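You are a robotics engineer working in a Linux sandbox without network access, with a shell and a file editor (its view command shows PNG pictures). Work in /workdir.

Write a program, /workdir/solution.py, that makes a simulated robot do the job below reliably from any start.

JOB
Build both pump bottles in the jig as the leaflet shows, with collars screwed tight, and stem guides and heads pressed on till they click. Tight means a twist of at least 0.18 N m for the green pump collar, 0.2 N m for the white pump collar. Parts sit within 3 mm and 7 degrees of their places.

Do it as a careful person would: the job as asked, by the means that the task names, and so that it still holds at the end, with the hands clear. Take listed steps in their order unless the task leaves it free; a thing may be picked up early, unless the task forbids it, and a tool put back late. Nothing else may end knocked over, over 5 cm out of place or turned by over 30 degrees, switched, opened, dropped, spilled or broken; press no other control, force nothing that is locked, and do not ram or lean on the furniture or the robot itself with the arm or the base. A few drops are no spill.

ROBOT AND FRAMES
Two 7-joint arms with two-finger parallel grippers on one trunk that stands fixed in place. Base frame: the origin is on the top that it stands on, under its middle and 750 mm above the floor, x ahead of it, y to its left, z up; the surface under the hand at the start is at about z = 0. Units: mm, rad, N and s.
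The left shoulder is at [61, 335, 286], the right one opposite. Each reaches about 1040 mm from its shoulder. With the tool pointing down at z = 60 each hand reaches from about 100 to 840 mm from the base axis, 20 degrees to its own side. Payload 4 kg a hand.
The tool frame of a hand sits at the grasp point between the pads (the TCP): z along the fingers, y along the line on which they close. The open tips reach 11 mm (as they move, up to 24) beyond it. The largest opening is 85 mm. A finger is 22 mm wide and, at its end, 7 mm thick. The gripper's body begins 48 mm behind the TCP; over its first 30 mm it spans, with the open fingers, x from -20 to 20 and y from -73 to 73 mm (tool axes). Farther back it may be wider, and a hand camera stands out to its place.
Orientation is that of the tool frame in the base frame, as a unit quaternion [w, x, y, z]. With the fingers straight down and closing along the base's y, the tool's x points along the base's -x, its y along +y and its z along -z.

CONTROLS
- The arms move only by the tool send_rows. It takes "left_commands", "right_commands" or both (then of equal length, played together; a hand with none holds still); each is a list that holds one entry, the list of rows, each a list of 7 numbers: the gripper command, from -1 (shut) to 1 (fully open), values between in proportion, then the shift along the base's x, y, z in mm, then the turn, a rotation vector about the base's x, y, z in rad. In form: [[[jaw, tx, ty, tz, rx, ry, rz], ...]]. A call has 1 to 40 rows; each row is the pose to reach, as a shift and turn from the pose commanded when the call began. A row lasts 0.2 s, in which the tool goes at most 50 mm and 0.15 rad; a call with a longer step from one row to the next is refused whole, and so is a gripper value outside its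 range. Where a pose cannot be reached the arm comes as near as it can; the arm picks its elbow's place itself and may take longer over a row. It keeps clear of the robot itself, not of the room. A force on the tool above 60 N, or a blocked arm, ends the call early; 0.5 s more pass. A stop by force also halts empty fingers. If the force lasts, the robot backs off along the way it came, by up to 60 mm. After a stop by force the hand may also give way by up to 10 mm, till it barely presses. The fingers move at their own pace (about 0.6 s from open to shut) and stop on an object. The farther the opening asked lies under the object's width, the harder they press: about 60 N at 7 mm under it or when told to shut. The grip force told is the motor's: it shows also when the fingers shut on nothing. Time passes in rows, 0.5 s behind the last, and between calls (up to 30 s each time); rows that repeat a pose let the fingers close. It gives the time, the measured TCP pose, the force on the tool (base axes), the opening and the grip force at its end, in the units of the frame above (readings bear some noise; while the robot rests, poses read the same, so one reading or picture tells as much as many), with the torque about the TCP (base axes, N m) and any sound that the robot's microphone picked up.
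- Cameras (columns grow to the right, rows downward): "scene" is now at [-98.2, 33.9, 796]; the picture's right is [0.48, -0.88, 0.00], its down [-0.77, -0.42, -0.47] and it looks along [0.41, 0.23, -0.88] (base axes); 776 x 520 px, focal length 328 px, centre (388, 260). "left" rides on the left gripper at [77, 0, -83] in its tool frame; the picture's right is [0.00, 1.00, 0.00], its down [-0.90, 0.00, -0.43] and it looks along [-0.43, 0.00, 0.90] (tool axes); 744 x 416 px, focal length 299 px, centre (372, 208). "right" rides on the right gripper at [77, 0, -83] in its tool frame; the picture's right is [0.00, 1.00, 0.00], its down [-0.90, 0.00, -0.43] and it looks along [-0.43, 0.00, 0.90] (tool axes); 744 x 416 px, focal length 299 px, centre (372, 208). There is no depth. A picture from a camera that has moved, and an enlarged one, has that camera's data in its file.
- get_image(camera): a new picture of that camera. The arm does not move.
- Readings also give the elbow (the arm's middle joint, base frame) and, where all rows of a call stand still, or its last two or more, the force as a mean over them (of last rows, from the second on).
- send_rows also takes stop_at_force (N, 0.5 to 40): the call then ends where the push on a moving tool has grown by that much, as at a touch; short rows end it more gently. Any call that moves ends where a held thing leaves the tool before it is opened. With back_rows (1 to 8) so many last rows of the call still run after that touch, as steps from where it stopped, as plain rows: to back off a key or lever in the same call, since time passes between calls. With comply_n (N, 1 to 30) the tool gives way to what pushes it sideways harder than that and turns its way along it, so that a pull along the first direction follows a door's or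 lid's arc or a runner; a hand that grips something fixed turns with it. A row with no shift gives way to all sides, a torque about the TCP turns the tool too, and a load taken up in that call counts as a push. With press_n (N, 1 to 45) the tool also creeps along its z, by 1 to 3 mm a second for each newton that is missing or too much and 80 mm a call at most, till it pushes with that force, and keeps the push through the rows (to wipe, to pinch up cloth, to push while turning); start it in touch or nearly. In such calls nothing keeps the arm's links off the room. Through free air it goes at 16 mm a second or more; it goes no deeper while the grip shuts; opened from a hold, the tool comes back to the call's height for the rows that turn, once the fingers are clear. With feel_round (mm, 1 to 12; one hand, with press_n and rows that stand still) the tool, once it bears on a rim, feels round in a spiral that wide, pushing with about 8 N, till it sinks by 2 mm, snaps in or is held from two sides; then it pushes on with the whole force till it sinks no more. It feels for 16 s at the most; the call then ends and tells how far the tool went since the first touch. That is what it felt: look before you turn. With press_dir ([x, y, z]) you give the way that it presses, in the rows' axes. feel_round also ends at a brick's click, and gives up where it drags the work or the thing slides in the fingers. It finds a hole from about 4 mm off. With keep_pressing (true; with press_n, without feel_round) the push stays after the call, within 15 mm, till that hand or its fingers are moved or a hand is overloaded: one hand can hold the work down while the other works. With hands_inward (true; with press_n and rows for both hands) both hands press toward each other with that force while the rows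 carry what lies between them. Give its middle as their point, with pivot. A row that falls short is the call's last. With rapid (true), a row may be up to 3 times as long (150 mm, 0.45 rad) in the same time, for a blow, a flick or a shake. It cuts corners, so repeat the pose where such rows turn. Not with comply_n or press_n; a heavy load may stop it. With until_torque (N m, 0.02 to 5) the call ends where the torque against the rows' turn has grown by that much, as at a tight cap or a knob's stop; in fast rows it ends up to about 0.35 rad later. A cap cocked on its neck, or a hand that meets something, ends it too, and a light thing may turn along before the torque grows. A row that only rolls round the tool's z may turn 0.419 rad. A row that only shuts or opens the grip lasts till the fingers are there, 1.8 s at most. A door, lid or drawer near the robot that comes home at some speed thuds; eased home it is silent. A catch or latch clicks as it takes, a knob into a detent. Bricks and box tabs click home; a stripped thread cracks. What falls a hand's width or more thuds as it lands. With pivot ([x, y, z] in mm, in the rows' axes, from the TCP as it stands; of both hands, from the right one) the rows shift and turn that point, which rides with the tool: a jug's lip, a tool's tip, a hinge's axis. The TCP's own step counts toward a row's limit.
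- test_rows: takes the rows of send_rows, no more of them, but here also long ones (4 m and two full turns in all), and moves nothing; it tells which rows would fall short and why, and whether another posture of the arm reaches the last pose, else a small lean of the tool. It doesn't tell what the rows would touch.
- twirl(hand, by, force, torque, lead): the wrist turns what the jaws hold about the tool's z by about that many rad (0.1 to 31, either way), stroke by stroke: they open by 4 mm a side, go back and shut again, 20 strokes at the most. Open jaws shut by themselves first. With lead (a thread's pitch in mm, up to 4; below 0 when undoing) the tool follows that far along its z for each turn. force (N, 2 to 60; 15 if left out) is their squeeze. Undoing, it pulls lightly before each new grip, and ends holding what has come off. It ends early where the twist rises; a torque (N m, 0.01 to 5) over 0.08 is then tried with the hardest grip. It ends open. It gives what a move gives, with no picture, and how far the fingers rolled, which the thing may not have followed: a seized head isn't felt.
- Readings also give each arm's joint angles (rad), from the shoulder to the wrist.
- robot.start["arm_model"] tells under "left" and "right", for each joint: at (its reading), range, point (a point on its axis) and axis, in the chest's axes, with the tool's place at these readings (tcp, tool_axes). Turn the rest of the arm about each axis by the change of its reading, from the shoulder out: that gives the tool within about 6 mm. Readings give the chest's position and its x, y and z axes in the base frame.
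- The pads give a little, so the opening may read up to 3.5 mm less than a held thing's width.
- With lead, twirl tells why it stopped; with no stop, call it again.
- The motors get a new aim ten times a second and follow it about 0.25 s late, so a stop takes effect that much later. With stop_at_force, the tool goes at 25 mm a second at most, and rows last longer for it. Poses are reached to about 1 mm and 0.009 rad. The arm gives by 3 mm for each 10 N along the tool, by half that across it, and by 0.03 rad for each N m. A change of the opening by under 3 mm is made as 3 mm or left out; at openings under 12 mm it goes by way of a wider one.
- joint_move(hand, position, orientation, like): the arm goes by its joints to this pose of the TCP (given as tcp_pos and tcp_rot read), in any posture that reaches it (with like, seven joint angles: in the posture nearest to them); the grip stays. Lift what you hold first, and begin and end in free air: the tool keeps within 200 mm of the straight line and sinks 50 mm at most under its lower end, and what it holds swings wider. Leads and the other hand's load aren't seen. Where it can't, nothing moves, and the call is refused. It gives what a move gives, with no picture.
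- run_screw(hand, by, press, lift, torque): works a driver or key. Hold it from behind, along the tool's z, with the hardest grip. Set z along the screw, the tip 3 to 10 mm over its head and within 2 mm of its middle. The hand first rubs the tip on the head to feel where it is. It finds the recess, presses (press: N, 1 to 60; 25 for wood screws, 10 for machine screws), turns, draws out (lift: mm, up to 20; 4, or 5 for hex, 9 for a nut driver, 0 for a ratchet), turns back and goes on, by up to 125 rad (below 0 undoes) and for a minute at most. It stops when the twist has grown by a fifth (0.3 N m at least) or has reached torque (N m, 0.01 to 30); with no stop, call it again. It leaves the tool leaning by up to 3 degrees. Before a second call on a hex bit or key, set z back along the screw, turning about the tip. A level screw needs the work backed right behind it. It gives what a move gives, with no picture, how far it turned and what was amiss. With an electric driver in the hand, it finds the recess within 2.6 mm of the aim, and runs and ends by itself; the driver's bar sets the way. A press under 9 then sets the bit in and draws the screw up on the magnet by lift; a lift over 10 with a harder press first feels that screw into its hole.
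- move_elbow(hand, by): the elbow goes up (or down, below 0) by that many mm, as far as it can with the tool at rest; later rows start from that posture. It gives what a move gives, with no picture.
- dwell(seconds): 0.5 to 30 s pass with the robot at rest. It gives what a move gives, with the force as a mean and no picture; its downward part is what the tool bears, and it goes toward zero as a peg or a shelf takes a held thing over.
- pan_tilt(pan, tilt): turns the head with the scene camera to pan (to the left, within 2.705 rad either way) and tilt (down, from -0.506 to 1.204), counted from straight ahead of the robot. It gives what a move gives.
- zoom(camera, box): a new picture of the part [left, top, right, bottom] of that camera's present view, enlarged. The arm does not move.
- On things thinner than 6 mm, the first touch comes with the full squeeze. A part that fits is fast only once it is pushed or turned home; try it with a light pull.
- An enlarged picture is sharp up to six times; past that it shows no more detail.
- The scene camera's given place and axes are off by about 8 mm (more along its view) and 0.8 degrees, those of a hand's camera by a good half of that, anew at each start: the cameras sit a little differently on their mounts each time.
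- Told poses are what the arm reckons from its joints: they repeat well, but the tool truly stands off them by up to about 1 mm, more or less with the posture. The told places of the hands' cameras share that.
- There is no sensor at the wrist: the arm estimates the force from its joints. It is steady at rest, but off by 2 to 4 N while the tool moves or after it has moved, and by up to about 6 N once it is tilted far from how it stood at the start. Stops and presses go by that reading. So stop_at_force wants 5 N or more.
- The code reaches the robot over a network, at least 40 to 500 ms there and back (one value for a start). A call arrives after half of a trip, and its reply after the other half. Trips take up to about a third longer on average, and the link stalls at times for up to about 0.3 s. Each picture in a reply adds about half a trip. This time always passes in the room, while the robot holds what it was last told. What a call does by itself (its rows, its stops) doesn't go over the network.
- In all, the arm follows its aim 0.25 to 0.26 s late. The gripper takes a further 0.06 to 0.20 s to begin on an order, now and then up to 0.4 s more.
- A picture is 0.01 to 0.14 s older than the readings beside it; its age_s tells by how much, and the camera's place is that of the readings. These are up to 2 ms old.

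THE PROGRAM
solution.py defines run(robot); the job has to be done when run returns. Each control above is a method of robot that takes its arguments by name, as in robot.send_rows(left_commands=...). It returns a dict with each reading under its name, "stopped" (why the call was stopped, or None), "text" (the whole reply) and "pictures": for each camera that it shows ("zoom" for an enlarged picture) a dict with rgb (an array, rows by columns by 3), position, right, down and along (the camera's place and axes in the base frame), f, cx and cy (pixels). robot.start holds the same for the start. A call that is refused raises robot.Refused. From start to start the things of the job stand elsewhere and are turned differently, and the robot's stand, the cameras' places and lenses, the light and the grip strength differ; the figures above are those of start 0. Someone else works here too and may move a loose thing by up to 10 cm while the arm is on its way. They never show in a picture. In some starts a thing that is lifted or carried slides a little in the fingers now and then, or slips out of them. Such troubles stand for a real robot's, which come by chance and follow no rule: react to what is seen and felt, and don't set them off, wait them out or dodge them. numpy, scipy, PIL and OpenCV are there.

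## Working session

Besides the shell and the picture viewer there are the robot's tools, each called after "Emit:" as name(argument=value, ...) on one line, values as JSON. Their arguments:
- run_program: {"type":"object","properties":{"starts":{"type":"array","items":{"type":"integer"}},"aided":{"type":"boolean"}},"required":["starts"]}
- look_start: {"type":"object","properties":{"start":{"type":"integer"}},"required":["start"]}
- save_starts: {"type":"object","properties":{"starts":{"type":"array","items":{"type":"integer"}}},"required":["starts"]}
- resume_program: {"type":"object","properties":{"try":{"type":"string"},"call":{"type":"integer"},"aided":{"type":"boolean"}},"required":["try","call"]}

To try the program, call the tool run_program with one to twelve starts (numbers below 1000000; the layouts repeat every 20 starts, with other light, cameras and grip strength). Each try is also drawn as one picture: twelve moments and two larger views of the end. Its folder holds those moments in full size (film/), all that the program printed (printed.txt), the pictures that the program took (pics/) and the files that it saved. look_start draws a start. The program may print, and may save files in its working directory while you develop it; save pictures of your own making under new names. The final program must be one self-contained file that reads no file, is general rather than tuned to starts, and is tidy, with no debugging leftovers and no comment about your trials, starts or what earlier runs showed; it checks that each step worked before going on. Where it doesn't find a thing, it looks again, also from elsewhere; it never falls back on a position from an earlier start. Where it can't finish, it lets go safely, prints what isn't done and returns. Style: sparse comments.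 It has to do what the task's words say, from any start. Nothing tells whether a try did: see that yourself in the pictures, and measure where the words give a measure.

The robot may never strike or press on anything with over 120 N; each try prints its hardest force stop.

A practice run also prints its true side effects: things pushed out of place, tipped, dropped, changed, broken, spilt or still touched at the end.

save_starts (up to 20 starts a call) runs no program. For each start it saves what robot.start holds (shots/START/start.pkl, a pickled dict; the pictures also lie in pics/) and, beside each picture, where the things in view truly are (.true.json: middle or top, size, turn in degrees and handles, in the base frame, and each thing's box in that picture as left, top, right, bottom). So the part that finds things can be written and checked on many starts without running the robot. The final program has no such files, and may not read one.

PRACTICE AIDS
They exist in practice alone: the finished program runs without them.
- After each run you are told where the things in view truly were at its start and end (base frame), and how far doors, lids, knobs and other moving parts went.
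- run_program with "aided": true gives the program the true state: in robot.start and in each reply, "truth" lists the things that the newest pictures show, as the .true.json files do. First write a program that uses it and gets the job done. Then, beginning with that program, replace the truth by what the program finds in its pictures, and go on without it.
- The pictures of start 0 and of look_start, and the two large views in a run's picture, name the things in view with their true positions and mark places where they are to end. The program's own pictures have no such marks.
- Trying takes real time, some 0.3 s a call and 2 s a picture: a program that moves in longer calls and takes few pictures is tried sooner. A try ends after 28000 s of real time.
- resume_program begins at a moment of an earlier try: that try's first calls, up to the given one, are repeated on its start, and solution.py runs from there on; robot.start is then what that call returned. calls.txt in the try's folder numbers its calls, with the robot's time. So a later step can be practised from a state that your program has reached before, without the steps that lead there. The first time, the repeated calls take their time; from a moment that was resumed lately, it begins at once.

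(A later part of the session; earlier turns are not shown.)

```bash
cd /workdir && cat src/a_geom.py src/b_view.py src/c_parts.py
```

```text
"""Builds both pump bottles in the jig, following the leaflet."""
import copy
from contextlib import suppress
from dataclasses import dataclass
from itertools import islice

import cv2
import numpy as np
from scipy import ndimage
from scipy.optimize import least_squares
from scipy.spatial.distance import cdist
from scipy.spatial.transform import Rotation

UP = np.array([0., 0., 1.])


class Trouble(Exception):
    """A step did not go as planned."""


# ---------------------------------------------------------------- geometry

def vec(*values):
    return np.array(values, float)


def norm(v):
    return np.linalg.norm(v, axis=-1)


def unit(v):
    return v / np.maximum(norm(v), 1e-9)[..., None]


def heading(angle):
    return np.stack([np.cos(angle), np.sin(angle), 0 * np.asarray(angle)], -1)


def turn(rotvec):
    rotvec = np.asarray(rotvec, float)
    return Rotation.from_rotvec(rotvec.reshape(-1, 3)).as_matrix().reshape(rotvec.shape + (3,))


def about(axis, angle):
    return turn(np.asarray(angle, float)[..., None] * np.eye(3)[axis])


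def rotvec(R):
    return Rotation.from_matrix(R).as_rotvec()


def swing(a, b):
    """The smallest turn that takes direction a to direction b."""
    cross = np.cross(a, b)
    return turn(unit(cross + 1e-7 * vec(1, 0, 0)) * np.arctan2(norm(cross), (a * b).sum(-1))[..., None])


def lean(axis):
    return np.arccos(np.clip(axis[..., 2], -1, 1))


def wrap(angle):
    return (angle + np.pi) % (2 * np.pi) - np.pi


def grid(*axes):
    return np.stack(np.meshgrid(*axes, indexing='ij'), -1).astype(float)


def apply(R, v):
    return (R @ v[..., None])[..., 0]


def cheapest(cost, count):
    """Indices of the lowest costs; 99 and more means impossible."""
    order = np.argsort(cost, axis=None)[:count]
    return np.unravel_index(order[cost.flat[order] < 99], cost.shape)


def outside(q):
    return norm(np.maximum(q, 0)) + np.minimum(q.max(-1), 0)


class Box:
    def __init__(self, centre, R, half):
        self.centre, self.R, self.half = centre, R, vec(*half)
        self.size = norm(self.half)

    def distance(self, X):
        return outside(abs((X - self.centre) @ self.R) - self.half)

    def hides(self, eye, X):
        """Whether the box lies between the eye and each point."""
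        start, ray = (eye - self.centre) @ self.R, (X - eye) @ self.R + 1e-9
        a, b = (-self.half - start) / ray, (self.half - start) / ray
        return np.maximum(np.minimum(a, b).max(-1), 0) < np.minimum(np.maximum(a, b).min(-1), 1)


class Rod:
    """A cylinder from a to b, grown all round by pad."""

    def __init__(self, a, b, radius, pad=0.):
        self.centre, self.axis, self.half = (a + b) / 2, unit(b - a), norm(b - a) / 2
        self.radius, self.pad = radius, pad
        self.size = np.hypot(self.half, radius) + pad

    def distance(self, X):
        d = X - self.centre
        along = d @ self.axis
        across = np.sqrt(np.maximum((d * d).sum(-1) - along ** 2, 0))
        return outside(np.stack([across - self.radius, abs(along) - self.half], -1)) - self.pad


def ball(centre, radius):
    return Rod(centre, centre + UP / 1000, 0, radius)


def block(low, high):
    low, high = vec(*low), vec(*high)
    return Box((low + high) / 2, np.eye(3), (high - low) / 2)


def clearance(X, radii, solids, cap=25.):
    """Least distance of each set of spheres (..., n, 3) from the solids."""
    flat, r = X.reshape(-1, 3), np.broadcast_to(radii, X.shape[:-1]).ravel()
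    least = np.full(len(flat), cap)
    square = (flat * flat).sum(1)
    for s in solids:
        near = np.flatnonzero(square - 2 * flat @ s.centre + s.centre @ s.centre < (s.size + r + cap) ** 2)
        least[near] = np.minimum(least[near], s.distance(flat[near]) - r[near])
    return least.reshape(X.shape[:-1]).min(-1)


def tightness(room):
    """The cost of passing so near to something; the margins may be used up where there is no other way."""
    return np.maximum(14 - room, 0) / 8 + np.maximum(-room, 0) + 99 * (room < -5)


# ---------------------------------------------------------------- the arms' shape and reach

UPPER_ARM, FOREARM, HAND = 420.8, 314.4, 309.5
SHOULDER = {'left': vec(60, 330, 285.8), 'right': vec(60, -330, 285.8)}
JOINT_SIGNS = {'left': vec(-1, 1, 1, 1, 1, 1, 1), 'right': vec(1, 1, -1, 1, -1, 1, -1)}
PAD_HALF = 11.


def tip_reach(gap):
    return np.sqrt(57.15 ** 2 - (gap / 2 - 5.85) ** 2) - 32.85


def finger_points(gap):
    face = [(2.5, 0), (7.5, .2), (10, 2)] + [(x, back) for x in (4, PAD_HALF) for back in (8, 18, 28)]
    return np.array([(i * x, j * (gap / 2 + y), tip_reach(gap) - back) for x, back in face
                     for y in ((0, 7, 14) if back > 7 else (0, 3.5, 7)) for i in (-1, 1) for j in (-1, 1)])


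def hand_spheres(gap):
    """Centres in the tool frame and radii, margins included."""
    link, knuckle = vec(gap / 2 + 19, tip_reach(gap) - 48), vec(48 + gap / 12, -66 - gap / 5)
    paired = [(0, *link, 20), (0, *(link + knuckle) / 2, 21), (0, *knuckle, 23), (0, 12, -68, 25), (58, 22, -145, 31)]
    single = [(0, 0, -105, 44), (0, 0, -145, 44), (-41, 0, -92, 27), (-41, 0, -112, 27), (77, 0, -94, 30)]
    single += [(0, 0, -z, 50) for z in (190, 230, 270, HAND)]
    rows = np.array(single + paired + [(x, -y, z, r) for x, y, z, r in paired])
    return rows[:, :3], rows[:, 3]


def arm_spheres(side, elbow, wrist):
    upper = [SHOULDER[side] + f * (elbow - SHOULDER[side]) for f in (.4, .6, .8, 1)]
    lower = [elbow + f * (wrist - elbow) for f in (.25, .5, .75)]
    return np.stack(upper + lower, -2), vec(55, 55, 60, 68, 58, 50, 50)


def forward(side, u):
    """Tool place, tool axes, elbow and wrist for joint angles u."""
    upper = about(2, u[..., 0]) @ about(1, u[..., 1])
    lower = upper @ about(2, u[..., 2]) @ about(1, u[..., 3])
    R = lower @ about(2, u[..., 4]) @ about(1, u[..., 5]) @ about(2, u[..., 6] - np.pi)
    elbow = SHOULDER[side] + UPPER_ARM * upper[..., 2]
    wrist = elbow + FOREARM * lower[..., 2]
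    return wrist + HAND * R[..., 2], R, elbow, wrist


def inverse(side, p, R, swivel):
    """Joint angles with the elbow swung to the left by swivel, and the margin to the arm's limits in mm."""
    w = p - HAND * R[..., 2] - SHOULDER[side]
    d = norm(w)
    along = (d * d + UPPER_ARM ** 2 - FOREARM ** 2) / (2 * d)
    out = np.sqrt(np.maximum(UPPER_ARM ** 2 - along ** 2, 1))
    left = unit(np.cross(UP, w))
    e = along[..., None] * unit(w) + out[..., None] * (np.cos(swivel) * np.cross(unit(w), left) + np.sin(swivel) * left)
    back = np.where((unit(e[..., :2]) * unit(w[..., :2])).sum(-1) < -.3, -1, 1)
    u1, u2 = np.arctan2(back * e[..., 1], back * e[..., 0]), back * lean(unit(e))
    upper = about(2, u1) @ about(1, u2)
    f = unit(apply(upper.swapaxes(-1, -2), w - e))
    u3, u4 = np.arctan2(f[..., 1], f[..., 0]), lean(f)
    M = (upper @ about(2, u3) @ about(1, u4)).swapaxes(-1, -2) @ R @ about(2, np.pi)
    flip = np.where(abs(np.arctan2(M[..., 1, 2], M[..., 0, 2])) > 2.2, -1, 1)
    u5, u6 = np.arctan2(flip * M[..., 1, 2], flip * M[..., 0, 2]), flip * lean(M[..., 2])
    u7 = np.arctan2(flip * M[..., 2, 1], -flip * M[..., 2, 0])
    u = np.stack([u1, u2, u3, u4, u5, u6, u7], -1)
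    joints = (vec(2.6, 2.1, 2.6, 9, 2.6, 1.95, 2.9) - abs(u)).min(-1)
    return u, np.minimum.reduce([d - 246, 730 - d, 100 * joints, 100 * (abs(u6) - .2)])


def awkwardness(u):
    """Grows where the arm winds itself up or leans back over its shoulder."""
    return np.maximum(abs(u[..., [0, 2, 4]]) - vec(1.4, .9, 1.3), 0).sum(-1) + 2 * np.maximum(-u[..., 1], 0)


def finger_boxes(p, R, gap):
    """What the fingers hide from their own camera."""
    tip = tip_reach(gap)
    blocks = [((gap / 2 + 3.5, tip - 20), (PAD_HALF + .4, 3.9, 20.4)), ((gap / 2 + 10, tip - 28), (PAD_HALF, 5, 22)),
              ((gap / 2 + 22, tip - 55), (17, 22, 22))]
    return [Box(p + R @ vec(0, side * y, z), R, half) for (y, z), half in blocks for side in (-1, 1)]


# ---------------------------------------------------------------- pictures

class View:
    """A picture with its camera's corrected place and axes."""

    def __init__(self, picture, cast=np.zeros(3)):
        self.rgb = np.asarray(picture['rgb'])
        self.height, self.width = self.rgb.shape[:2]
        self.f = picture['f']
        self.middle = vec(picture['cx'] - .5, picture['cy'] - .5)
        axes = np.stack([picture['right'], picture['down'], picture['along']], 1)
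        self.told = vec(*picture['position']), Rotation.from_matrix(axes).as_matrix()
        self.eye, self.axes = self.told
        self.cast, self.hand, self.screens = cast, None, []

    def correct(self, correction):
        place, axes = self.told
        self.eye, self.axes = place + axes @ correction[:3], axes @ turn(correction[3:] / 100)

    def project(self, X):
        q = (X - self.eye) @ self.axes
        return q[..., :2] / np.maximum(q[..., 2:], 1) * self.f + self.middle

    def scale(self, X):
        """Pixels to the millimetre at X."""
        return self.f / np.maximum((X - self.eye) @ self.axes[:, 2], 1)

    def rays(self, uv):
        return np.concatenate([(uv - self.middle) / self.f, np.ones(uv.shape[:-1] + (1,))], -1) @ self.axes.T

    def on_plane(self, uv, z):
        ray = self.rays(uv)
        return self.eye + ray * ((z - self.eye[2]) / ray[..., 2:])

    def shows(self, uv, border=3):
        return ((uv > border) & (uv < vec(self.width, self.height) - 1 - border)).all(-1)

    def rectified(self, X):
        return sample(self.rgb, self.project(X)).astype(np.float32)


def sample(image, uv):
    flat = uv.reshape(-1, 2).astype(np.float32)
    count = len(flat)
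    flat = np.pad(flat, ((0, -count % 512), (0, 0))).reshape(-1, 512, 2)
    values = cv2.remap(image, flat, None, cv2.INTER_LINEAR, borderMode=cv2.BORDER_REPLICATE)
    return values.reshape(-1, *image.shape[2:])[:count].reshape(uv.shape[:-1] + image.shape[2:])


def tones(rgb):
    """Log brightness, redness and blueness."""
    r, g, b = np.moveaxis(np.log(rgb.astype(np.float32) + 8), -1, 0)
    return np.stack([(r + g + b) / 3, r - g, b - g], -1)


def strongest(values, offsets):
    """Where each row of values peaks, between the samples, and how high; the ends do not count."""
    rows, index = np.arange(len(values)), values[:, 1:-1].argmax(1) + 1
    a, b, c = (values[rows, index + k] for k in (-1, 0, 1))
    place = index + np.clip(.5 * (a - c) / np.minimum(a - 2 * b + c, -1e-9), -1, 1)
    return np.interp(place, np.arange(len(offsets)), offsets), b * (b >= np.maximum(a, c))


def bright_edge(view, X, toward, reach):
    """Pixels near the points X where the picture turns brighter toward the given side, and which points have one."""
    offsets = np.linspace(-reach, reach, 61)
    bright = view.rectified(X[:, None] + toward[:, None] * offsets[:, None]).sum(-1)
    shift, strength = strongest(ndimage.gaussian_filter1d(bright, 3, axis=1, order=1, mode='nearest'), offsets)
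    uv = view.project(X + toward * shift[:, None])
    return uv, view.shows(uv) & (strength > .5 * np.median(strength))


# ---------------------------------------------------------------- the jig and the room round it

JIG_TOP, RING_RADIUS, SOCKET_SPACING = 32., 40., 94.


def find_rings(view, centre, reach, step):
    """Rough centres of the blue and the orange ring, or None."""
    span = np.arange(-reach, reach, step)
    X = grid(centre[0] + span, centre[1] + span, [JIG_TOP])[:, :, 0]
    rgb = view.rectified(X)
    blue = (rgb[..., 2] - rgb[..., 0]) / (rgb.sum(-1) + 30) * view.shows(view.project(X))
    radius = norm(grid(*[np.arange(-(48 // step), 48 // step + 1) * step] * 2))
    band, round_it = (abs(radius - 36.5) < 3), (abs(radius - 44) < 2.5) | (abs(radius - 29.5) < 2)
    kernel = (band / band.sum() - round_it / round_it.sum()).astype(np.float32)
    response = cv2.filter2D(blue.astype(np.float32), -1, kernel)

    def peaks(r):
        at = np.argwhere((r == ndimage.maximum_filter(r, 7)) & (r > .025))
        return [(r[i, j], X[i, j]) for i, j in at]
    pairs = [(min(a, b), A, B) for a, A in peaks(response) for b, B in peaks(-response)
             if abs(norm(A - B) - SOCKET_SPACING) < 13]
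    return np.array(max(pairs, key=lambda pair: pair[0])[1:]) if pairs else None


def ring_edge(view, centre):
    """Pixels on the outer edge of a coloured ring."""
    rays = heading(np.linspace(0, 2 * np.pi, 90, endpoint=False))
    uv, found = bright_edge(view, centre + RING_RADIUS * rays, rays, 5.)
    return uv[found]


def pad_misfit(view, gap):
    """Finds two sharp edges on each fingertip; returns a function that tells how far off the camera sees them."""
    p, R = view.hand
    rows = [(side * (gap / 2 + 1.35), z, side, 0) for side in (-1, 1) for z in np.linspace(8, 34, 12)]
    rows += [(side * (gap / 2 + y), 37.4, 0, 1) for side in (-1, 1) for y in np.linspace(2.7, 5.7, 10)]
    X = p + np.array([(PAD_HALF, y, tip_reach(gap) - z) for y, z, _, _ in rows]) @ R.T
    toward = np.array([(0, y, z) for _, _, y, z in rows]) @ R.T
    uv, found = bright_edge(view, X, toward, 2.5)

    def misfit(correction):
        view.correct(correction)
        return 8 * ((view.eye - X) * unit(np.cross(view.rays(uv), np.cross(toward, R[:, 0])))).sum(1)[found]
    return misfit


def fit_rings(views, edges, rough, correction=None, more=lambda correction: []):
    """Socket centres from the rings' edges; without a correction given, the camera's is fitted too."""
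    blue, orange = rough

    def sockets(x):
        return vec(x[0], x[1], JIG_TOP) + np.outer([.5, -.5], SOCKET_SPACING * heading(x[2]))

    def misfit(x):
        parts = [[4 * (x[3] - RING_RADIUS)]]
        if correction is None:
            parts += [x[4:] / vec(8, 8, 12, 1, 1, 1), more(x[4:])]
        for view, rings in zip(views, edges):
            view.correct(x[4:] if correction is None else correction)
            parts += [norm(view.on_plane(uv, JIG_TOP) - c) - x[3] for uv, c in zip(rings, sockets(x))]
        return np.concatenate(parts)
    x = np.r_[(blue + orange)[:2] / 2, np.arctan2(*(blue - orange)[1::-1]), RING_RADIUS, np.zeros(6 * (correction is None))]
    for scale in (2., .5):
        x = least_squares(misfit, x, loss='soft_l1', f_scale=scale).x
    return sockets(x), x[4:], np.median(abs(misfit(x)))


def best_border(view, score, origins, directions, length):
    """Of the given lines on the table, the one across which score rises most (toward the line's left)."""
    along = np.linspace(*length, 60)[:, None]
    best = -np.inf, None, None
    for direction in directions:
        left = np.cross(UP, direction)
        line = origins[:, None, None] + (along * direction)[:, None] + vec(-11, -5, 5, 11)[:, None] * left
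        values = score(tones(view.rectified(line)))
        rise = np.maximum(values[..., 2:].min(-1) - values[..., :2].max(-1), 0).mean(1)
        rise = ndimage.gaussian_filter1d(rise, 1.5)
        best = max(best, (rise.max(), origins[rise.argmax()], left), key=lambda b: b[0])
    return best


def room_borders(view, jig):
    """The foot lines of the wall and of the leaflet, each as a point and the way into it."""
    def not_wood(t):
        return 1 - np.clip((t[..., 1] - t[..., 2] - .3) / .2, 0, 1)
    foot = vec(jig[0], jig[1], 0)
    wall = best_border(view, not_wood, foot + np.outer(np.arange(250, 600, 2), [0, 1, 0]),
                       heading(np.radians(np.arange(-4, 5))), (100, 480))
    leaflet = best_border(view, lambda t: not_wood(t) * (t[..., 0] > 4.2), foot + np.outer(np.arange(150, 450, 2), [1, 0, 0]),
                          heading(np.radians(np.arange(-110, -69, 2))), (-90, 230))
    return wall, leaflet
# ---------------------------------------------------------------- the parts

CIRCLE = heading(np.linspace(0, 2 * np.pi, 48, endpoint=False))


def lathe(*profile):
    """Points of a convex solid of revolution, from pairs of height and radius."""
    return np.concatenate([r * CIRCLE + z * UP for z, r in profile])


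@dataclass(eq=False)
class Kind:
    """A shape in its own frame: the origin at its foot, z along its axis, x along a spout."""
    name: str
    pieces: list        # convex, for its outline
    rods: list          # from, to and radius, for keeping clear of it
    width: float        # between the fingers
    levels: tuple       # how low the fingers may come on it, the best first
    top: float          # how high it has that width
    slants: tuple       # of the hand against its axis
    entry: float        # its foot's height over the table where it may first touch the pump,
    rest: float         # where it is put down
    seat: float         # and where it ends
    mouth: float = 0.

    def __post_init__(self):
        self.height = max(piece[:, 2].max() for piece in self.pieces)


SPOUT = np.array([(x, side * y, z) for x, y, low, high in ((8, 8.3, 18.5, 21), (17, 5.3, 18, 21.5), (36.8, 2.5, 17.2, 20))
                  for side in (-1, 1) for z in (low, high)])
SPHERE = [(4.4 - 4.4 * np.cos(a), 4.4 * np.sin(a)) for a in np.linspace(.2, np.pi - .2, 9)]

SQUARE, ANY = (0, .2), (0, .25, .5, .8, 1.08, 1.32, 1.57)

BOTTLE = Kind('bottle', [lathe((0, 26), (3, 29), (88, 29), (95, 26.5), (100, 21), (104, 12)), lathe((104, 12), (122, 12))],
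              [(0, 94, 29), (94, 103, 24), (103, 122, 12)], 24, (106.5, 110), 122, ANY, 36, 8, 8, 12)
CHAMBER = Kind('chamber', [lathe((0, 3), (57, 3)), lathe((57, 4.2), (62.5, 4.2)), lathe((62.5, 4.2), (72, 9.8), (126, 9.8)),
                           lathe((113, 12), (116, 12))], [(0, 62, 4), (62, 126, 9.8), (113, 116, 12)],
               19.6, (117.5,), 126, ANY, 70, 17, 17, 8.2)
BALL = Kind('ball', [lathe(*SPHERE)], [(0, 8.8, 4.4)], 8.8, (2,), 8.8, (0,), 146, 84.6, 84.6)
SPRING = Kind('spring', [lathe((.5, 6.8), (29.5, 6.8))], [(0, 30, 6.8)], 13.6, (15, 18, 12, 8.5), 30, ANY, 146, 90, 90)
PISTON = Kind('piston', [lathe((0, 4), (45, 4)), lathe((6, 7.8), (16.5, 7.8)), lathe((45, 3.2), (54, 3.2))],
              [(0, 54, 4), (6, 16.5, 7.8)], 8, (31.5, 35, 26, 20), 45, ANY, 145, 114, 114, 2)
COLLAR = Kind('collar', [lathe((0, 14.65), (17, 14.65), (18.5, 13.5))], [(0, 18.5, 14.6)],
              29.1, (6, 9.5), 17, SQUARE, 146, 121, 114.5, 10.3)
GUIDE = Kind('guide', [lathe((0, 11.8), (11, 11.8), (12, 10.9))], [(0, 12, 11.8)], 23.6, (4, 6), 11.5, SQUARE, 171, 135, 134, 4.4)
HEAD = Kind('head', [lathe((0, 5.4), (8.5, 5.4)), lathe((8.5, 10.8), (18, 10.8)), lathe((18.4, 12.2), (21, 11.1), (22, 6)),
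                     SPOUT[:8], SPOUT[4:]], [(0, 8.5, 5.4), (8.5, 22, 12)], 24, (11, 14.5), 21, SQUARE, 171, 166, 159.5)
SOCKET = Kind('socket', [lathe((0, RING_RADIUS))], [], 0, (), 0, (), 0, JIG_TOP, JIG_TOP)
ORDER = BOTTLE, CHAMBER, BALL, SPRING, PISTON, COLLAR, GUIDE, HEAD
RACK_TOP, CHAMBER_BARE, NECK, MOUTH = 128., 113., 130., 143.
BOARD_TOP, BALL_FOOT, HEAD_FOOT, CHAMBER_FOOT = 6., 13.1, 12., 15.


class Part:
    """A part, or a guess at one; its outline counts only from the height bare upward."""

    def __init__(self, kind, colour, foot=np.zeros(3), R=np.eye(3), bare=0.):
        self.kind, self.colour, self.foot, self.R, self.bare = kind, colour, foot, R, bare
        self.score = 0.

    def __str__(self):
        return f'{self.colour} {self.kind.name}' if self.colour in ('blue', 'brown', 'green', 'white') else self.kind.name

    def at(self, height):
        return self.foot + height * self.R[:, 2]

    def middle(self):
        return self.at((self.kind.height + self.bare) / 2)

    def points(self):
        P = np.concatenate(self.kind.pieces)
        return self.foot + P[P[:, 2] >= self.bare] @ self.R.T

    def lowest(self):
        return self.foot[2] + (np.concatenate(self.kind.pieces) @ self.R[2]).min()

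    def solids(self):
        rods = [Rod(self.at(low), self.at(high), r) for low, high, r in self.kind.rods]
        if self.kind is HEAD:
            rods.append(Rod(self.at(19), self.at(18) + 37 * self.R[:, 0], 4.5))
        return rods

    def spheres(self):
        rows = [(*self.at(h), r + 2) for low, high, r in self.kind.rods for h in np.linspace(low + r / 2, high, 2 + int((high - low) / 25))]
        rows = np.array(rows + [(*self.at(19) + 28 * self.R[:, 0], 11)] * (self.kind is HEAD))
        return rows[:, :3], rows[:, 3]

    def carried(self, p, R):
        """A copy, taken from the frame at p with axes R into the outer one."""
        return Part(self.kind, self.colour, p + R @ self.foot, R @ self.R)

    def flipped(self):
        return Part(self.kind, self.colour, self.at(self.kind.height), self.R @ about(0, np.pi))

    def screens(self):
        """Boxes that stand for it where it hides something."""
        boxes = [Box(self.at((low + high) / 2), self.R, (.9 * r, .9 * r, (high - low) / 2)) for low, high, r in self.kind.rods]
        return boxes + ([Box(self.at(19) + 23 * self.R[:, 0], self.R, (14, 6, 3))] if self.kind is HEAD else [])

    def outline(self, view, screens=()):
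        """Points on its visible outline, their pixels, outward normals, and which of them rim its mouth."""
        clouds = [self.foot + piece @ self.R.T for piece in self.kind.pieces]
        if self.kind.mouth and (view.eye - self.at(self.kind.height)) @ self.R[:, 2] > 30:
            clouds.append(self.at(self.kind.height) + self.kind.mouth * CIRCLE @ self.R.T)
        hulls = []
        for X in clouds:
            uv = view.project(X)
            order = cv2.convexHull(uv.astype(np.float32), returnPoints=False)[:, 0]
            order = np.r_[order, order[0]]
            step = np.diff(uv[order], axis=0)
            hulls.append((X[order], uv[order], unit(step[:, ::-1] * vec(1, -1)), np.r_[0, np.cumsum(norm(step))]))
        scale, rows = view.scale(self.middle()), []
        spacing = scale * (1 + (self.kind.height - self.bare) / 50)
        for k, (X, uv, normals, run) in enumerate(hulls):
            at = np.arange(spacing / 2, run[-1], spacing)
            edge = np.searchsorted(run, at) - 1
            share = ((at - run[edge]) / np.diff(run)[edge])[:, None]
            points = X[edge] + share * (X[edge + 1] - X[edge])
            pixels, inner = view.project(points), k == len(self.kind.pieces)
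            keep = (points - self.foot) @ self.R[:, 2] >= self.bare - .1
            for j, (_, corners, outward, _) in enumerate(hulls[:len(self.kind.pieces)]):
                if j != k and not inner:
                    keep &= (pixels @ outward.T - (corners[:-1] * outward).sum(1)).max(1) > .4 * scale
            rows.append((points[keep], pixels[keep], normals[edge][keep], np.full(keep.sum(), inner)))
        X, uv, n, inner = (np.concatenate(column) for column in zip(*rows))
        keep = view.shows(uv, 1.5 * scale)
        beside = X + .7 * n @ view.axes[:, :2].T
        for screen in (*view.screens, *screens):
            if norm(np.cross(screen.centre - view.eye, unit(self.middle() - view.eye))) < screen.size + self.kind.height / 2 + 30:
                keep &= ~screen.hides(view.eye, beside)
        return X[keep], uv[keep], n[keep], inner[keep]
```

```bash
cd /workdir && cat src/d_fit.py src/f_plan.py
```

```text
# ---------------------------------------------------------------- matching parts to pictures

def ramp(values, zero, one):
    return np.clip((values - zero) / (one - zero), 0, 1)


def blurred(image, sigma):
    return cv2.GaussianBlur(image, (0, 0), max(sigma, .6))


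def closed(image, reach):
    return cv2.morphologyEx(image, cv2.MORPH_CLOSE, np.ones((2 * int(reach) + 1,) * 2, np.uint8))


def develop(view, X):
    """Adds a view's tones, and maps of how well each pixel suits each colour of part near X."""
    scale = min(view.scale(X), 30)
    view.tones = (tones(blurred(view.rgb.astype(np.float32), .1 * scale)) - view.cast).astype(np.float32)
    bright, red, blue = np.moveaxis(blurred(view.tones, .4 * scale), -1, 0)
    warm = red - blue
    green = ramp(-red - blue, .03, .11) * ramp(warm, .1, -.1)
    board = warm[(warm > -.36) & (warm < -.17) & (green < .1)]
    board = np.median(board) if board.size > warm.size / 20 else -.27
    light = view.tones[..., 0]
    ripple = blurred(abs(light - cv2.medianBlur(np.uint8(light * 40), 2 * int(1.5 * scale + .5) + 1) / np.float32(40)), 1.2 * scale)

    def paler(zero, one):
        return ramp(warm, board + zero, board + one) * ramp(warm, .35, .15) * (1 - green)
    pale = paler(.04, .1)
    white = np.maximum(pale, closed(pale, 7 * scale) * paler(.02, .06))
    steel = closed(paler(-.03, .03), 1.8 * scale) * ramp(ripple, .016, .032)
    wood = np.median(bright[warm > .4]) if (warm > .4).any() else 0
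    view.maps = {'green': green, 'white': white, 'cream': pale, 'steel': steel, 'blue': ramp(warm, -.3, -.42),
                 'brown': ramp(warm, -.1, .1) * ramp(bright - wood, .1, .4), 'not wood': ramp(warm, .35, .05)}
    return view


def find_edges(view, part, uv, normals, inner, reach, fine):
    """How far outward of each outline pixel the picture's edge lies (mm), and how plain it is (0 to 1)."""
    scale = view.scale(part.middle())
    blur = max(.8 / scale, reach / 7) if fine else max(reach / 5, 1 / scale)
    step = blur / 1.5
    offsets = np.arange(-round(reach / step) - 3, round(reach / step) + 4) * step
    line = uv[:, None] + normals[:, None] * scale * offsets[:, None]
    slope = 3.8 * ndimage.gaussian_filter1d(sample(view.tones if fine else view.maps[part.colour], line), 1.5, 1, 1, mode='nearest')
    response = np.tanh(norm(slope * vec(1, 3, 3)) / .6) if fine else -slope * ~inner[:, None]
    shift, _ = strongest(response * np.exp(-.7 * (offsets / reach) ** 2), offsets)
    at = np.clip(np.round((shift - offsets[0]) / step).astype(int), 0, len(offsets) - 1)
    return shift, ramp(response[np.arange(len(uv)), at], .1, .6)


def moved(part, change):
    """A copy shifted by change[:3] and turned about its middle by change[3:]."""
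    new, R, middle = copy.copy(part), turn(change[3:]), part.middle()
    new.foot, new.R = middle + change[:3] + R @ (part.foot - middle), R @ part.R
    return new


def difference(part, other):
    """The change that takes other to part; a roll about a round part's axis does not count."""
    R = part.R @ other.R.T if part.kind is HEAD else swing(other.R[:, 2], part.R[:, 2])
    return np.r_[part.middle() - other.middle(), rotvec(R)]


def leeway(shift, tilt, roll=None, axes=np.eye(3)):
    """The stiffness that holds a fit near a guess which may be off by these spreads along and about the axes."""
    spread = np.r_[np.broadcast_to(shift, 3), np.broadcast_to(tilt, 2), roll or np.max(tilt)]
    frame = np.kron(np.eye(2), axes)
    return frame @ np.diag(spread ** -2.) @ frame.T


FREE = leeway(30, 2.)
COARSE, FINE = (6, 6, 4, 4, 3, 2.5, 2), (1.5, 1.2, 1, .8, .8)


def fit(guess, views, screens=(), stiffness=FREE, coarse=COARSE, fine=FINE):
    """Moves a guess till its outline lies on the edges in the views."""
    part = guess
    if guess.kind is SPRING and coarse:
        coarse, fine = (*coarse, 2, 2, 2), ()
    if guess.kind is BOTTLE:
        coarse, fine = (), (*(1.5 * reach for reach in coarse), *fine)
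    for k, reach in enumerate((*coarse, *fine)):
        A, b = stiffness + leeway(2 * reach, .1 * reach), -stiffness @ difference(part, guess)
        for view in views:
            X, uv, normals, inner = part.outline(view, screens)
            if len(X) < 5:
                continue
            shift, weight = find_edges(view, part, uv, normals, inner, reach, k >= len(coarse))
            weight = weight / (1 + (2 * shift / reach) ** 2) * (8 / reach) ** 2 / 10
            across = np.c_[normals, -(normals * (uv - view.middle)).sum(1) / view.f] @ view.axes.T
            J = np.c_[across, np.cross(X - part.middle(), across)]
            A, b = A + (J.T * weight) @ J, b + J.T @ (weight * shift)
        part = moved(part, np.linalg.solve(A, b))
        if part.kind is not HEAD:
            part.R = swing(guess.R[:, 2], part.R[:, 2]) @ guess.R
    return part


def edge_scores(parts, views, screens, changes):
    """For many small changes of the parts' poses at once, how well their outlines lie on edges (0 to 1)."""
    total, count = 0, 1e-9
    for view in views:
        scale = view.scale(parts[0].middle())
        smooth = blurred(view.tones, .2 * scale)
        for part in parts:
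            X, _, normals, _ = part.outline(view, screens)
            if len(X):
                uv = view.project(part.middle() + changes[:, None, :3] + (X - part.middle()) @ turn(changes[:, 3:]).swapaxes(1, 2))
                step = normals * max(.4 * scale, 1)
                contrast = norm((sample(smooth, uv + step) - sample(smooth, uv - step)) * vec(1, 3, 3))
                total, count = total + np.tanh(contrast / .3).sum(1), count + len(X)
    return total / count + np.zeros(len(changes))


def level_shift(parts, views, screens, reach, doubt=.001):
    """The level shift that lays the parts' outlines best on edges, and how well they lie there."""
    shift = np.zeros(6)
    for span in (np.arange(-reach, reach + .1, .4), np.linspace(-.4, .4, 9)):
        changes = shift + grid(span, span, *[[0]] * 4).reshape(-1, 6)
        scores = edge_scores(parts, views, screens, changes)
        shift = changes[np.argmax(scores - doubt * norm(changes) ** 2)]
    return shift[:3], scores.max()


def relocated(part, views, screens):
    """Where a part in a pump is seen to be, and how well its outline lies there."""
    ways = np.zeros((1, 6))
    if part.kind is HEAD:
        ways = np.outer(np.arange(-8, 9), vec(0, 0, 0, 0, 0, .04))
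    span = np.arange(-3, 3.1, .5)
    changes = (grid(span, span, np.arange(-3, 6.1, 1.), *[[0]] * 3).reshape(-1, 1, 6) + ways).reshape(-1, 6)
    scores = edge_scores([part], views, screens, changes)
    best = changes[np.argmax(scores - .006 * norm(changes))]
    return fit(moved(part, best), views, screens, leeway(1, .02, .05), ()), scores.max()


def glint(kind, view, axis):
    """How bright a chamber's dark floor is where a ball or a spring would cover it, against the wall round it."""
    def rings(*radii):
        return view.rectified(vec(*axis, SPRING.seat) + np.multiply.outer(radii, CIRCLE)).mean()
    return (rings(3.2, 3.6, 4) if kind is BALL else rings(5.7, 6.1, 6.5, 6.9, 7.3)) / rings(9, 9.5)


def in_hand(expected, view):
    """Where a held part is; it can only have slid or turned along the pads."""
    if expected.kind is SPRING:     # its coils give edges wherever it is
        return expected
    R = view.hand[1]
    x, z, pitch = grid(np.arange(-3, 3.1, .5), np.arange(-8, 8.1, .5), np.arange(-10, 11) * .03 * (expected.kind is not BALL)).reshape(-1, 3).T
    changes = np.c_[np.outer(x, R[:, 0]) + np.outer(z, R[:, 2]), np.outer(pitch, R[:, 1])]
    scores = edge_scores([expected], [view], (), changes)
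    best = np.argmax(scores - .012 * abs(x) - .008 * abs(z) - .25 * abs(pitch))
    slid = scores[best] > scores[(abs(x) < 1.1) & (abs(z) < 1.1) & (abs(pitch) < .04)].max() + .08
    guess = moved(expected, changes[best] * slid)
    part = fit(guess, [view], (), leeway(vec(1, .4, 1.5) if slid else vec(.3, .3, .3), vec(.004, .04 if slid else .006), .02, R), (), (1.5, 1, .8, .8))
    note('   in hand', slid, np.r_[x[best], z[best], pitch[best]], round(scores[best], 2), difference(part, expected) @ np.kron(np.eye(2), R))  #dbg
    return part


def support(part, views, screens=()):
    """For each view, how well the part's colour fills its outline and ends there, and how many points tell."""
    scores, counts = [], []
    for view in views:
        X, uv, normals, inner = part.outline(view, screens)
        uv, out = uv[~inner], normals[~inner] * view.scale(part.middle())
        values = sample(view.maps[part.colour], uv[:, None] + out[:, None] * vec(-2.5, -1.2, 1.3, 2.5)[:, None]) if len(uv) else np.zeros((1, 4))
        scores.append(np.maximum(values[:, :2].mean(1) - values[:, 2:].mean(1), 0).mean())
        counts.append(len(uv))
    return vec(*scores), vec(*counts)


def sharpness(part, views, screens=()):
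    """For each view, the share of the outline that lies on an edge."""
    shares = []
    for view in views:
        X, uv, normals, inner = part.outline(view, screens)
        shift, weight = find_edges(view, part, uv, normals, inner, 1.5, True) if len(uv) else (np.zeros(1), np.zeros(1))
        shares.append((weight * ramp(abs(shift), 1, .4)).mean())
    return vec(*shares)


def rating(part, views, screens=()):
    """From 0 to 1, how well the views bear a part out."""
    scores, counts = support(part, views, screens)
    if part.kind in (BOTTLE, BALL):
        X = part.middle() + .6 * (part.points() - part.middle())
        scores = ramp(vec(*[sample(view.maps[part.colour], view.project(X)).mean() for view in views]), 0, .3)
        scores = scores * sharpness(part, views, screens)
    elif part.kind is not SPRING:
        scores = np.sqrt(scores * sharpness(part, views, screens))
    weights = ramp(counts / max(counts.max(), 30), .15, .6)
    return scores @ weights / max(weights.sum(), min(len(views), 2))


# ---------------------------------------------------------------- searching a space for parts

VOXEL = 2.


def hull(views, colour, X):
    """How far the views agree that each point has the colour."""
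    values = []
    for view in views:
        uv = view.project(X)
        values.append(np.where(view.shows(uv), sample(view.maps[colour], uv), np.float32(2)))
    values = np.sort(values, 0)
    return np.where(values[1] < 2, (values[0] + values[1]) / 2, 0)


def attitudes(kind, steepest):
    rings = [(0, 1), (.4, 6), (.8, 12), (1.2, 16), (1.57, 16), (2.2, 8), (3.1, 1)]
    axes = np.array([heading(2 * np.pi * k / count) * np.sin(slant) + UP * np.cos(slant)
                     for slant, count in rings if slant <= steepest for k in range(count)])
    rolls = about(2, np.arange(16 if kind is HEAD else 1) * np.pi / 8)
    return (swing(UP, axes)[:, None] @ rolls).reshape(-1, 3, 3)


def stencil(model):
    """Points in a part and points just round it, from its middle, and their weights."""
    X = model.middle() + np.random.default_rng(0).uniform(-1, 1, (60000, 3)) * max(model.kind.height - model.bare, 64) * .65
    X, hollow = X[X[:, 2] > model.bare], model.kind.mouth * (model.kind is COLLAR)
    depth = clearance(X[:, None], 0, model.solids())
    within, round_it = X[(depth < -.5) & (norm(X[:, :2]) > hollow)][:40], X[(depth > 2.5) & (depth < 5.5)][:60]
    return np.r_[within, round_it] - model.middle(), np.r_[np.ones(len(within)) / len(within), -np.ones(len(round_it)) / len(round_it)]


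def candidates(model, volume, low, steepest, count):
    """The poses at which a part's shape best suits a volume of its colour, well apart from each other."""
    points, weights = stencil(model)
    border = int(norm(points).max() / VOXEL) + 2
    padded = np.pad(volume, border).astype(np.float32)
    strides = np.array(padded.strides) // padded.itemsize
    places = 2 * np.argwhere(ndimage.maximum_filter(volume, 11 if model.kind is COLLAR else 3)[::2, ::2, ::2] > .45)
    if not len(places):
        return
    turns, at = attitudes(model.kind, steepest), (places + border) @ strides
    scores = np.array([padded.ravel()[at[:, None] + np.round(points @ R.T / VOXEL).astype(int) @ strides] @ weights for R in turns])
    for _ in range(count):
        k, i = np.unravel_index(scores.argmax(), scores.shape)
        if scores[k, i] < .15:
            return
        yield Part(model.kind, model.colour, low + VOXEL * places[i] - turns[k] @ model.middle(), turns[k], model.bare)
        pointer = turns[:, :, 0 if model.kind is HEAD else 2]
        alike = pointer @ pointer[k] > (-2 if model.kind is SPRING else .5)
        scores[np.ix_(alike, norm(places - places[i]) * VOXEL < max(13, model.kind.width * .8))] = 0


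def at_rest(part, views, screens):
    """A fitted part, and the poses near it in which it would stand or lie exactly on a level."""
    axis, kind = part.R[:, 2], part.kind
    exact = [UP] * bool(lean(axis) < .6 or kind is BALL)
    exact += [unit(axis * vec(1, 1, 0))] * bool(abs(axis[2]) < .3 and kind in (BOTTLE, SPRING, COLLAR, GUIDE))
    levels = vec(0, BOARD_TOP, JIG_TOP, *{HEAD: [HEAD_FOOT], CHAMBER: [CHAMBER_FOOT], BALL: [BALL_FOOT]}.get(kind, []))
    yield part, -.07 - .1 * (lean(axis) < .15)
    for way in exact:
        guess = fit(moved(part, np.r_[0, 0, 0, rotvec(swing(axis, way))]), views, screens, leeway(3, .002, .3), coarse=(2,))
        rise = min(levels - guess.lowest(), key=abs)
        if abs(rise) < 5:
            yield fit(moved(guess, vec(0, 0, rise, 0, 0, 0)), views, screens, leeway(vec(3, 3, .02), .001, .3), coarse=(2,)), 0


def refined(part, views, screens):
    """A closer fit of a part whose height and tilt are known fairly well."""
    exact = abs(np.sin(2 * lean(part.R[:, 2]))) < .02
    stiffness = leeway(vec(4, 4, .02 if exact else 1), .001 if exact else .06, .15)
    if part.kind is SPRING:
        return fit(part, views, screens, stiffness)
    return fit(moved(part, np.r_[level_shift([part], views, screens, 5)[0], 0, 0, 0]), views, screens, stiffness, ())


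def overlap(part, other):
    return clearance(np.array([part.at(h) for h in np.linspace(part.bare, part.kind.height, 7)[1:-1]]), 0, other.solids()) < 2


def search(wanted, views, low, high, solids, screens, tumbled):
    """Yields what might be the wanted parts (models at the origin) in a box of space, each with a score."""
    X = grid(*[np.arange(a, b, VOXEL) for a, b in zip(low, high)]).astype(np.float32)
    volumes = {}
    for model in {str(model): model for model in wanted}.values():
        if model.colour not in volumes:
            volume = volumes[model.colour] = hull(views, model.colour, X)
            volume[volume > 0] *= clearance(X[volume > 0][:, None], 0, solids, 4) > 1.5
        guesses = [*candidates(model, volumes[model.colour], low, 0, 6)]
        if tumbled or model.kind in (SPRING, PISTON):
            guesses += candidates(Part(model.kind, model.colour), volumes[model.colour], low, 3.2 if tumbled else 1.6, 8)
        elif model.kind in (COLLAR, GUIDE, HEAD):
            guesses += [moved(guess, np.r_[0, 0, 0, .4 * way]) for guess in guesses[:2] for way in CIRCLE[::8]]
        for guess in guesses:
            for part, doubt in at_rest(fit(guess, views, screens), views, screens):
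                part.score = rating(part, views, screens) + doubt
                yield part
# ---------------------------------------------------------------- choosing how to take a part and how to put it in

HOVER, SHOVE = 55., 95.
LYING, LEANING = (-np.pi / 2, np.pi / 2), (-2.4, -2, -1.2, -.8, -.4, .4, .8, 1.2, 2, 2.4, np.pi)


@dataclass
class Placing:
    cost: float
    start: tuple        # the pose and posture from which the hand first looks at the place
    foot: np.ndarray    # where the part is put, and its axes there
    axes: np.ndarray


@dataclass
class Plan:
    cost: float
    arm: Arm
    part: Part
    grip: tuple         # the tool's place and axes in the part's frame
    opening: float
    start: tuple        # the pose and posture from which the hand first looks at the part


def grips(part, slants):
    """Tool places and axes in a part's frame, and the cost of each."""
    kind, axis = part.kind, part.R[:, 2]
    across = np.cross(UP, axis) if lean(axis) > .05 else vec(0, 1, 0)
    spins = [0, np.pi] if kind is HEAD else np.arctan2(*(across @ part.R)[1::-1]) + np.arange(24) * np.pi / 12
    slants = sorted({sign * slant for slant in slants for sign in (-1, 1)})
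    spin, slant, rank, depth = grid(spins, slants, range(len(kind.levels)), [1.5, 3, 5]).reshape(-1, 4).T
    cos, sin = np.cos(slant) + 1e-9, abs(np.sin(slant)) + 1e-9
    height = np.take(kind.levels, rank.astype(int)) + depth * cos + PAD_HALF * sin - 5 * (cos + sin - 1)
    above = np.minimum(kind.top - height, PAD_HALF / sin)
    touch = above + np.minimum(depth / cos, PAD_HALF / sin)
    R = about(2, spin) @ TOOL_DOWN @ about(1, slant)
    p = height[:, None] * UP - (tip_reach(kind.width) - depth)[:, None] * R[:, :, 2]
    tilt = lean(-(part.R @ R)[:, :, 2])
    cost = 1.5 * abs(slant) + .7 * tilt + .3 * rank + np.maximum(12 - touch, 0) / 10 + np.maximum(4 - depth - above * cos, 0) / 2
    useful = (touch > 5) & (tilt < 1.15) & ((slant != 0) | (depth == 3))
    return p[useful], R[useful], cost[useful]


def finger_room(p, R, gaps, solids):
    """The least room round the fingers, at these openings and on their way in."""
    tips = np.concatenate([finger_points(gap) for gap in gaps] + [finger_points(gaps[0]) - 25 * UP])
    return clearance(p[:, None] + tips @ R.swapaxes(1, 2), 0, solids, 8.)


def tried_before(arm, R):
    """The cost of tool axes like those with which the arm has just failed."""
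    return sum(2 * ((R * tried).sum((1, 2)) > 2.7) for tried in arm.failed)


def outlook(p, R, lowest, ceiling, back):
    """A pose over p where what hangs lowest under the tool clears the ceiling, drawn back so that the camera looks down."""
    p = p - back * unit(R[..., 0] * vec(1, 1, 0))
    return p + np.maximum(ceiling - lowest - p[..., 2], 0)[..., None] * UP


def lowest(R, points):
    return (R[..., 2, :] @ points.T).min(-1)


def rest_height(kind, p, R):
    """How far down a part can be brought by a tool at p with axes R in its frame."""
    if kind not in (BALL, SPRING, PISTON):
        return kind.rest
    return max(kind.rest, MOUTH + 1.5 - p[2] - lowest(R, finger_points(kind.width)))


def into_pump(kind, axis, spout_axes):
    """A goal: for any grip, the feet and axes with which a part may end in a pump, and their costs."""
    slants = (0, -.2, .2) if kind is BALL else (0,)
    turns = np.concatenate([about(2, np.arange(24) * np.pi / 12) @ about(1, slant) for slant in slants])
    turns = spout_axes[None] if kind is HEAD else turns
    return lambda grip: (np.tile(vec(*axis, rest_height(kind, *grip)), (len(turns), 1)), turns, 3 * lean(turns[:, :, 2]))


def onto_table(kind, spots, costs, slants=None):
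    """A goal: on one of these spots, at one of the slants; without any, upright if the part can stand, or else lying."""
    slants = slants or (LYING if kind is CHAMBER else (0,))
    spot, slant, roll = grid(range(len(spots)), slants, np.arange(12) * np.pi / 6).reshape(-1, 3).T
    spot = spot.astype(int)

    def goal(grip):
        turns = about(2, roll) @ about(1, slant) @ about(2, np.arctan2(grip[1][0, 1], grip[1][1, 1]))
        feet = spots[spot] - turns[:, :, 2] * vec(1, 1, 0) * kind.height / 2 - lowest(turns, np.concatenate(kind.pieces))[:, None] * UP
        tips = (feet + turns @ grip[0])[:, 2] + lowest(turns @ grip[1], finger_points(kind.width))
        drop = np.maximum(.5 - tips, 0)
        return feet + drop[:, None] * UP, turns, costs[spot] + 2 * drop + 99 * (drop > 8)
    return goal


def placing(arm, kind, grip, goal, ceiling, solids, posture):
    """The best way to bring a part so gripped to a goal, coming from this posture; None if there is none."""
    feet, turns, cost = goal(grip)
    p, R = feet + turns @ grip[0], turns @ grip[1]
    below = lowest(R, (np.concatenate(kind.pieces) - grip[0]) @ grip[1])
    first = outlook(p, R, below, ceiling, 45)
    u, reach = arm.paths(np.stack([first, outlook(p, R, below, ceiling - 12, 0), p]), R, kind.width + 10, solids)
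    cost = cost + reach + .15 * abs(u - posture).max(1)
    for j in cheapest(cost, 1)[0]:
        return Placing(cost[j], (first[j], R[j], u[j]), feet[j], turns[j])


def plans(arm, part, slants, goal, ceiling, solids, at_goal):
    """Some of the arm's best ways to take a part so that it can be brought to a goal."""
    kind = part.kind
    grip_p, grip_R, cost = grips(part, slants)
    p, R = part.foot + grip_p @ part.R.T, part.R @ grip_R
    openings = kind.width + vec(13, 7, 4.2)
    room = np.array([finger_room(p, R, [gap, kind.width], solids) for gap in openings])
    squeeze = vec(0, .4, 1.5)[:, None] + np.maximum(5 - room, 0) / 3 + 3 * np.maximum(.5 - room, 0)
    cost, narrow = cost + squeeze.min(0) + tried_before(arm, R), squeeze.argmin(0)
    free = np.flatnonzero(room.max(0) > -.6)
    if not len(free):
        return
    hover = p - HOVER * R[:, :, 2]
    first = outlook(hover, R, lowest(R, finger_points(openings[0])), ceiling, 80)
    lifted = p + (ceiling - part.lowest()) * UP
    u, reach = arm.paths(np.stack([first, hover, p, lifted])[:, free], R[free], openings[0], solids)
    cost = cost[free] + reach + .15 * abs(u - arm.joints()).max(1)
    found = 0
    for k in cheapest(cost, 300)[0]:
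        i = free[k]
        onward = placing(arm, kind, (grip_p[i], grip_R[i]), goal, ceiling, at_goal, u[k])
        if onward:
            yield Plan(cost[k] + onward.cost, arm, part, (grip_p[i], grip_R[i]), openings[narrow[i]], (first[i], R[i], u[k]))
            found += 1
            if found == 10:
                return


def level_rolls(slants, count):
    """Tool axes with the fingers level, by slant and then clockwise all round."""
    slant, roll = grid(slants, np.arange(count) * -2 * np.pi / count).reshape(-1, 2).T
    return about(2, roll) @ about(1, slant) @ TOOL_DOWN


def shoves(arm, part, ceiling, solids):
    """The arm's best way, if any, to push a part into the open with the back of a finger."""
    R = level_rolls([0, -.4, .4, -.8, .8], 24)
    way, X = R[:, :, 1], part.points()
    p = part.middle() + (((X - part.middle()) @ way.T).min(0) - 19)[:, None] * way - tip_reach(0) * R[:, :, 2]
    p[:, 2] = part.lowest() + 2 - lowest(R, finger_points(0))
    steps = np.linspace(0, SHOVE, 12)[:, None, None] * way
    room = np.min([finger_room(p + step, R, [0], solids) for step in steps], 0)
    lane = clearance(X[::8] + steps[:, :, None] + UP, 0, solids).min(0)
    open_ground = clearance(X[::8] + steps[-1, :, None], 0, solids[1:], 40.)
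    first = outlook(p, R, lowest(R, finger_points(0)), ceiling, 0)
    u, cost = arm.paths(np.stack([first, p, p + steps[-1]]), R, 0, solids)
    cost += 2 * lean(-R[:, :, 2]) + (40 - open_ground) / 10 + 99 * ((room < 1) | (lane < -1.5)) + tried_before(arm, R)
    for j in cheapest(cost, 1)[0]:
        yield cost[j], arm, part, (first[j], R[j], u[j]), p[j]


# ---------------------------------------------------------------- choosing how to screw a collar on

COLLAR_GAP, PITCH, ROLLS = 40., 4., 32


def wrench_place(axis, foot, R):
    """Where the tool is when it has these axes and grips a collar with its foot at that height."""
    return vec(*axis, foot + 9) - (tip_reach(COLLAR.width) - 6) * R[..., 2]


def descents(arm, p, R, gap, ceiling, solids):
    """Ways straight down to these poses: where they start, and for each swivel their postures and costs."""
    first = outlook(p, R, lowest(R, finger_points(gap)), ceiling - 6, 0)
    u, cost = arm.all_paths(np.stack([first, p]), R, gap, solids, np.linspace(-.9, .9, 7))
    room = finger_room(p, R, [gap], solids)
    return first, u, cost + 99 * (room < 2) + (8 - room) / 6 + tried_before(arm, R)


def wary(radii):
    """The robot wants more room between its two elbows than their size asks for."""
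    return radii + 6 * (radii > 55)


def screwings(holder, turner, axis, ceiling, solids):
    """Pairs of a hold on a bottle's body and a stroke on its collar, with their costs."""
    hold_R = level_rolls(np.outer([-1, 1], [.75, .83, .92, 1.05]).ravel(), 72)
    turn_R = level_rolls([0, -.2, .2, -.4, .4, -.6, .6], ROLLS)
    hold_p = vec(*axis, 58) - 9 * hold_R[:, :, 2]
    hold_first, hold_u, hold_cost = descents(holder, hold_p, hold_R, 85, ceiling, solids)
    turn_first, turn_u, turn_cost = descents(turner, wrench_place(axis, COLLAR.seat, turn_R), turn_R, COLLAR_GAP, ceiling, solids)
    turn_cost = turn_cost + 2 * lean(-turn_R[:, :, 2])
    free = turn_cost < 99
    p, R, elbow, wrist = forward(turner.side, turn_u.swapaxes(1, 2)[free])
    X, radii = turner.spheres(p, R, elbow, wrist, COLLAR_GAP)
    tips = p[..., None, :] + finger_points(COLLAR_GAP)[::3] @ R.swapaxes(-1, -2)
    X, radii = np.concatenate([X, tips], -2), np.r_[wary(radii), np.zeros(tips.shape[-2])]
    steps = np.arange(2, 8)
    for k, i in zip(*cheapest(hold_cost + 99 * (not free.any()), 150)):
        centres, sizes = holder.spheres(*forward(holder.side, hold_u[k, -1, i]), 60)
        room = ((cdist(X.reshape(-1, 3), centres) - wary(sizes)).min(1).reshape(X.shape[:-1]) - radii).min((1, 2))
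        cost = turn_cost.copy()
        cost[free] += 1.3 * tightness(room)
        cost = cost.reshape(len(cost), -1, ROLLS)
        worst = np.maximum.accumulate([np.roll(cost, -n, -1) for n in range(steps[-1] + 1)])[steps]
        worst = worst.reshape(len(steps), *free.shape) + 8 / steps[:, None, None]
        for n, m, j in zip(*cheapest(worst, 1)):
            yield (hold_cost[k, i] + worst[n, m, j], holder, (hold_first[i], hold_R[i], hold_u[k, 0, i]), hold_p[i],
                   (turn_first[j], turn_R[j], turn_u[m, 0, j]), steps[n] * 2 * np.pi / ROLLS)
```

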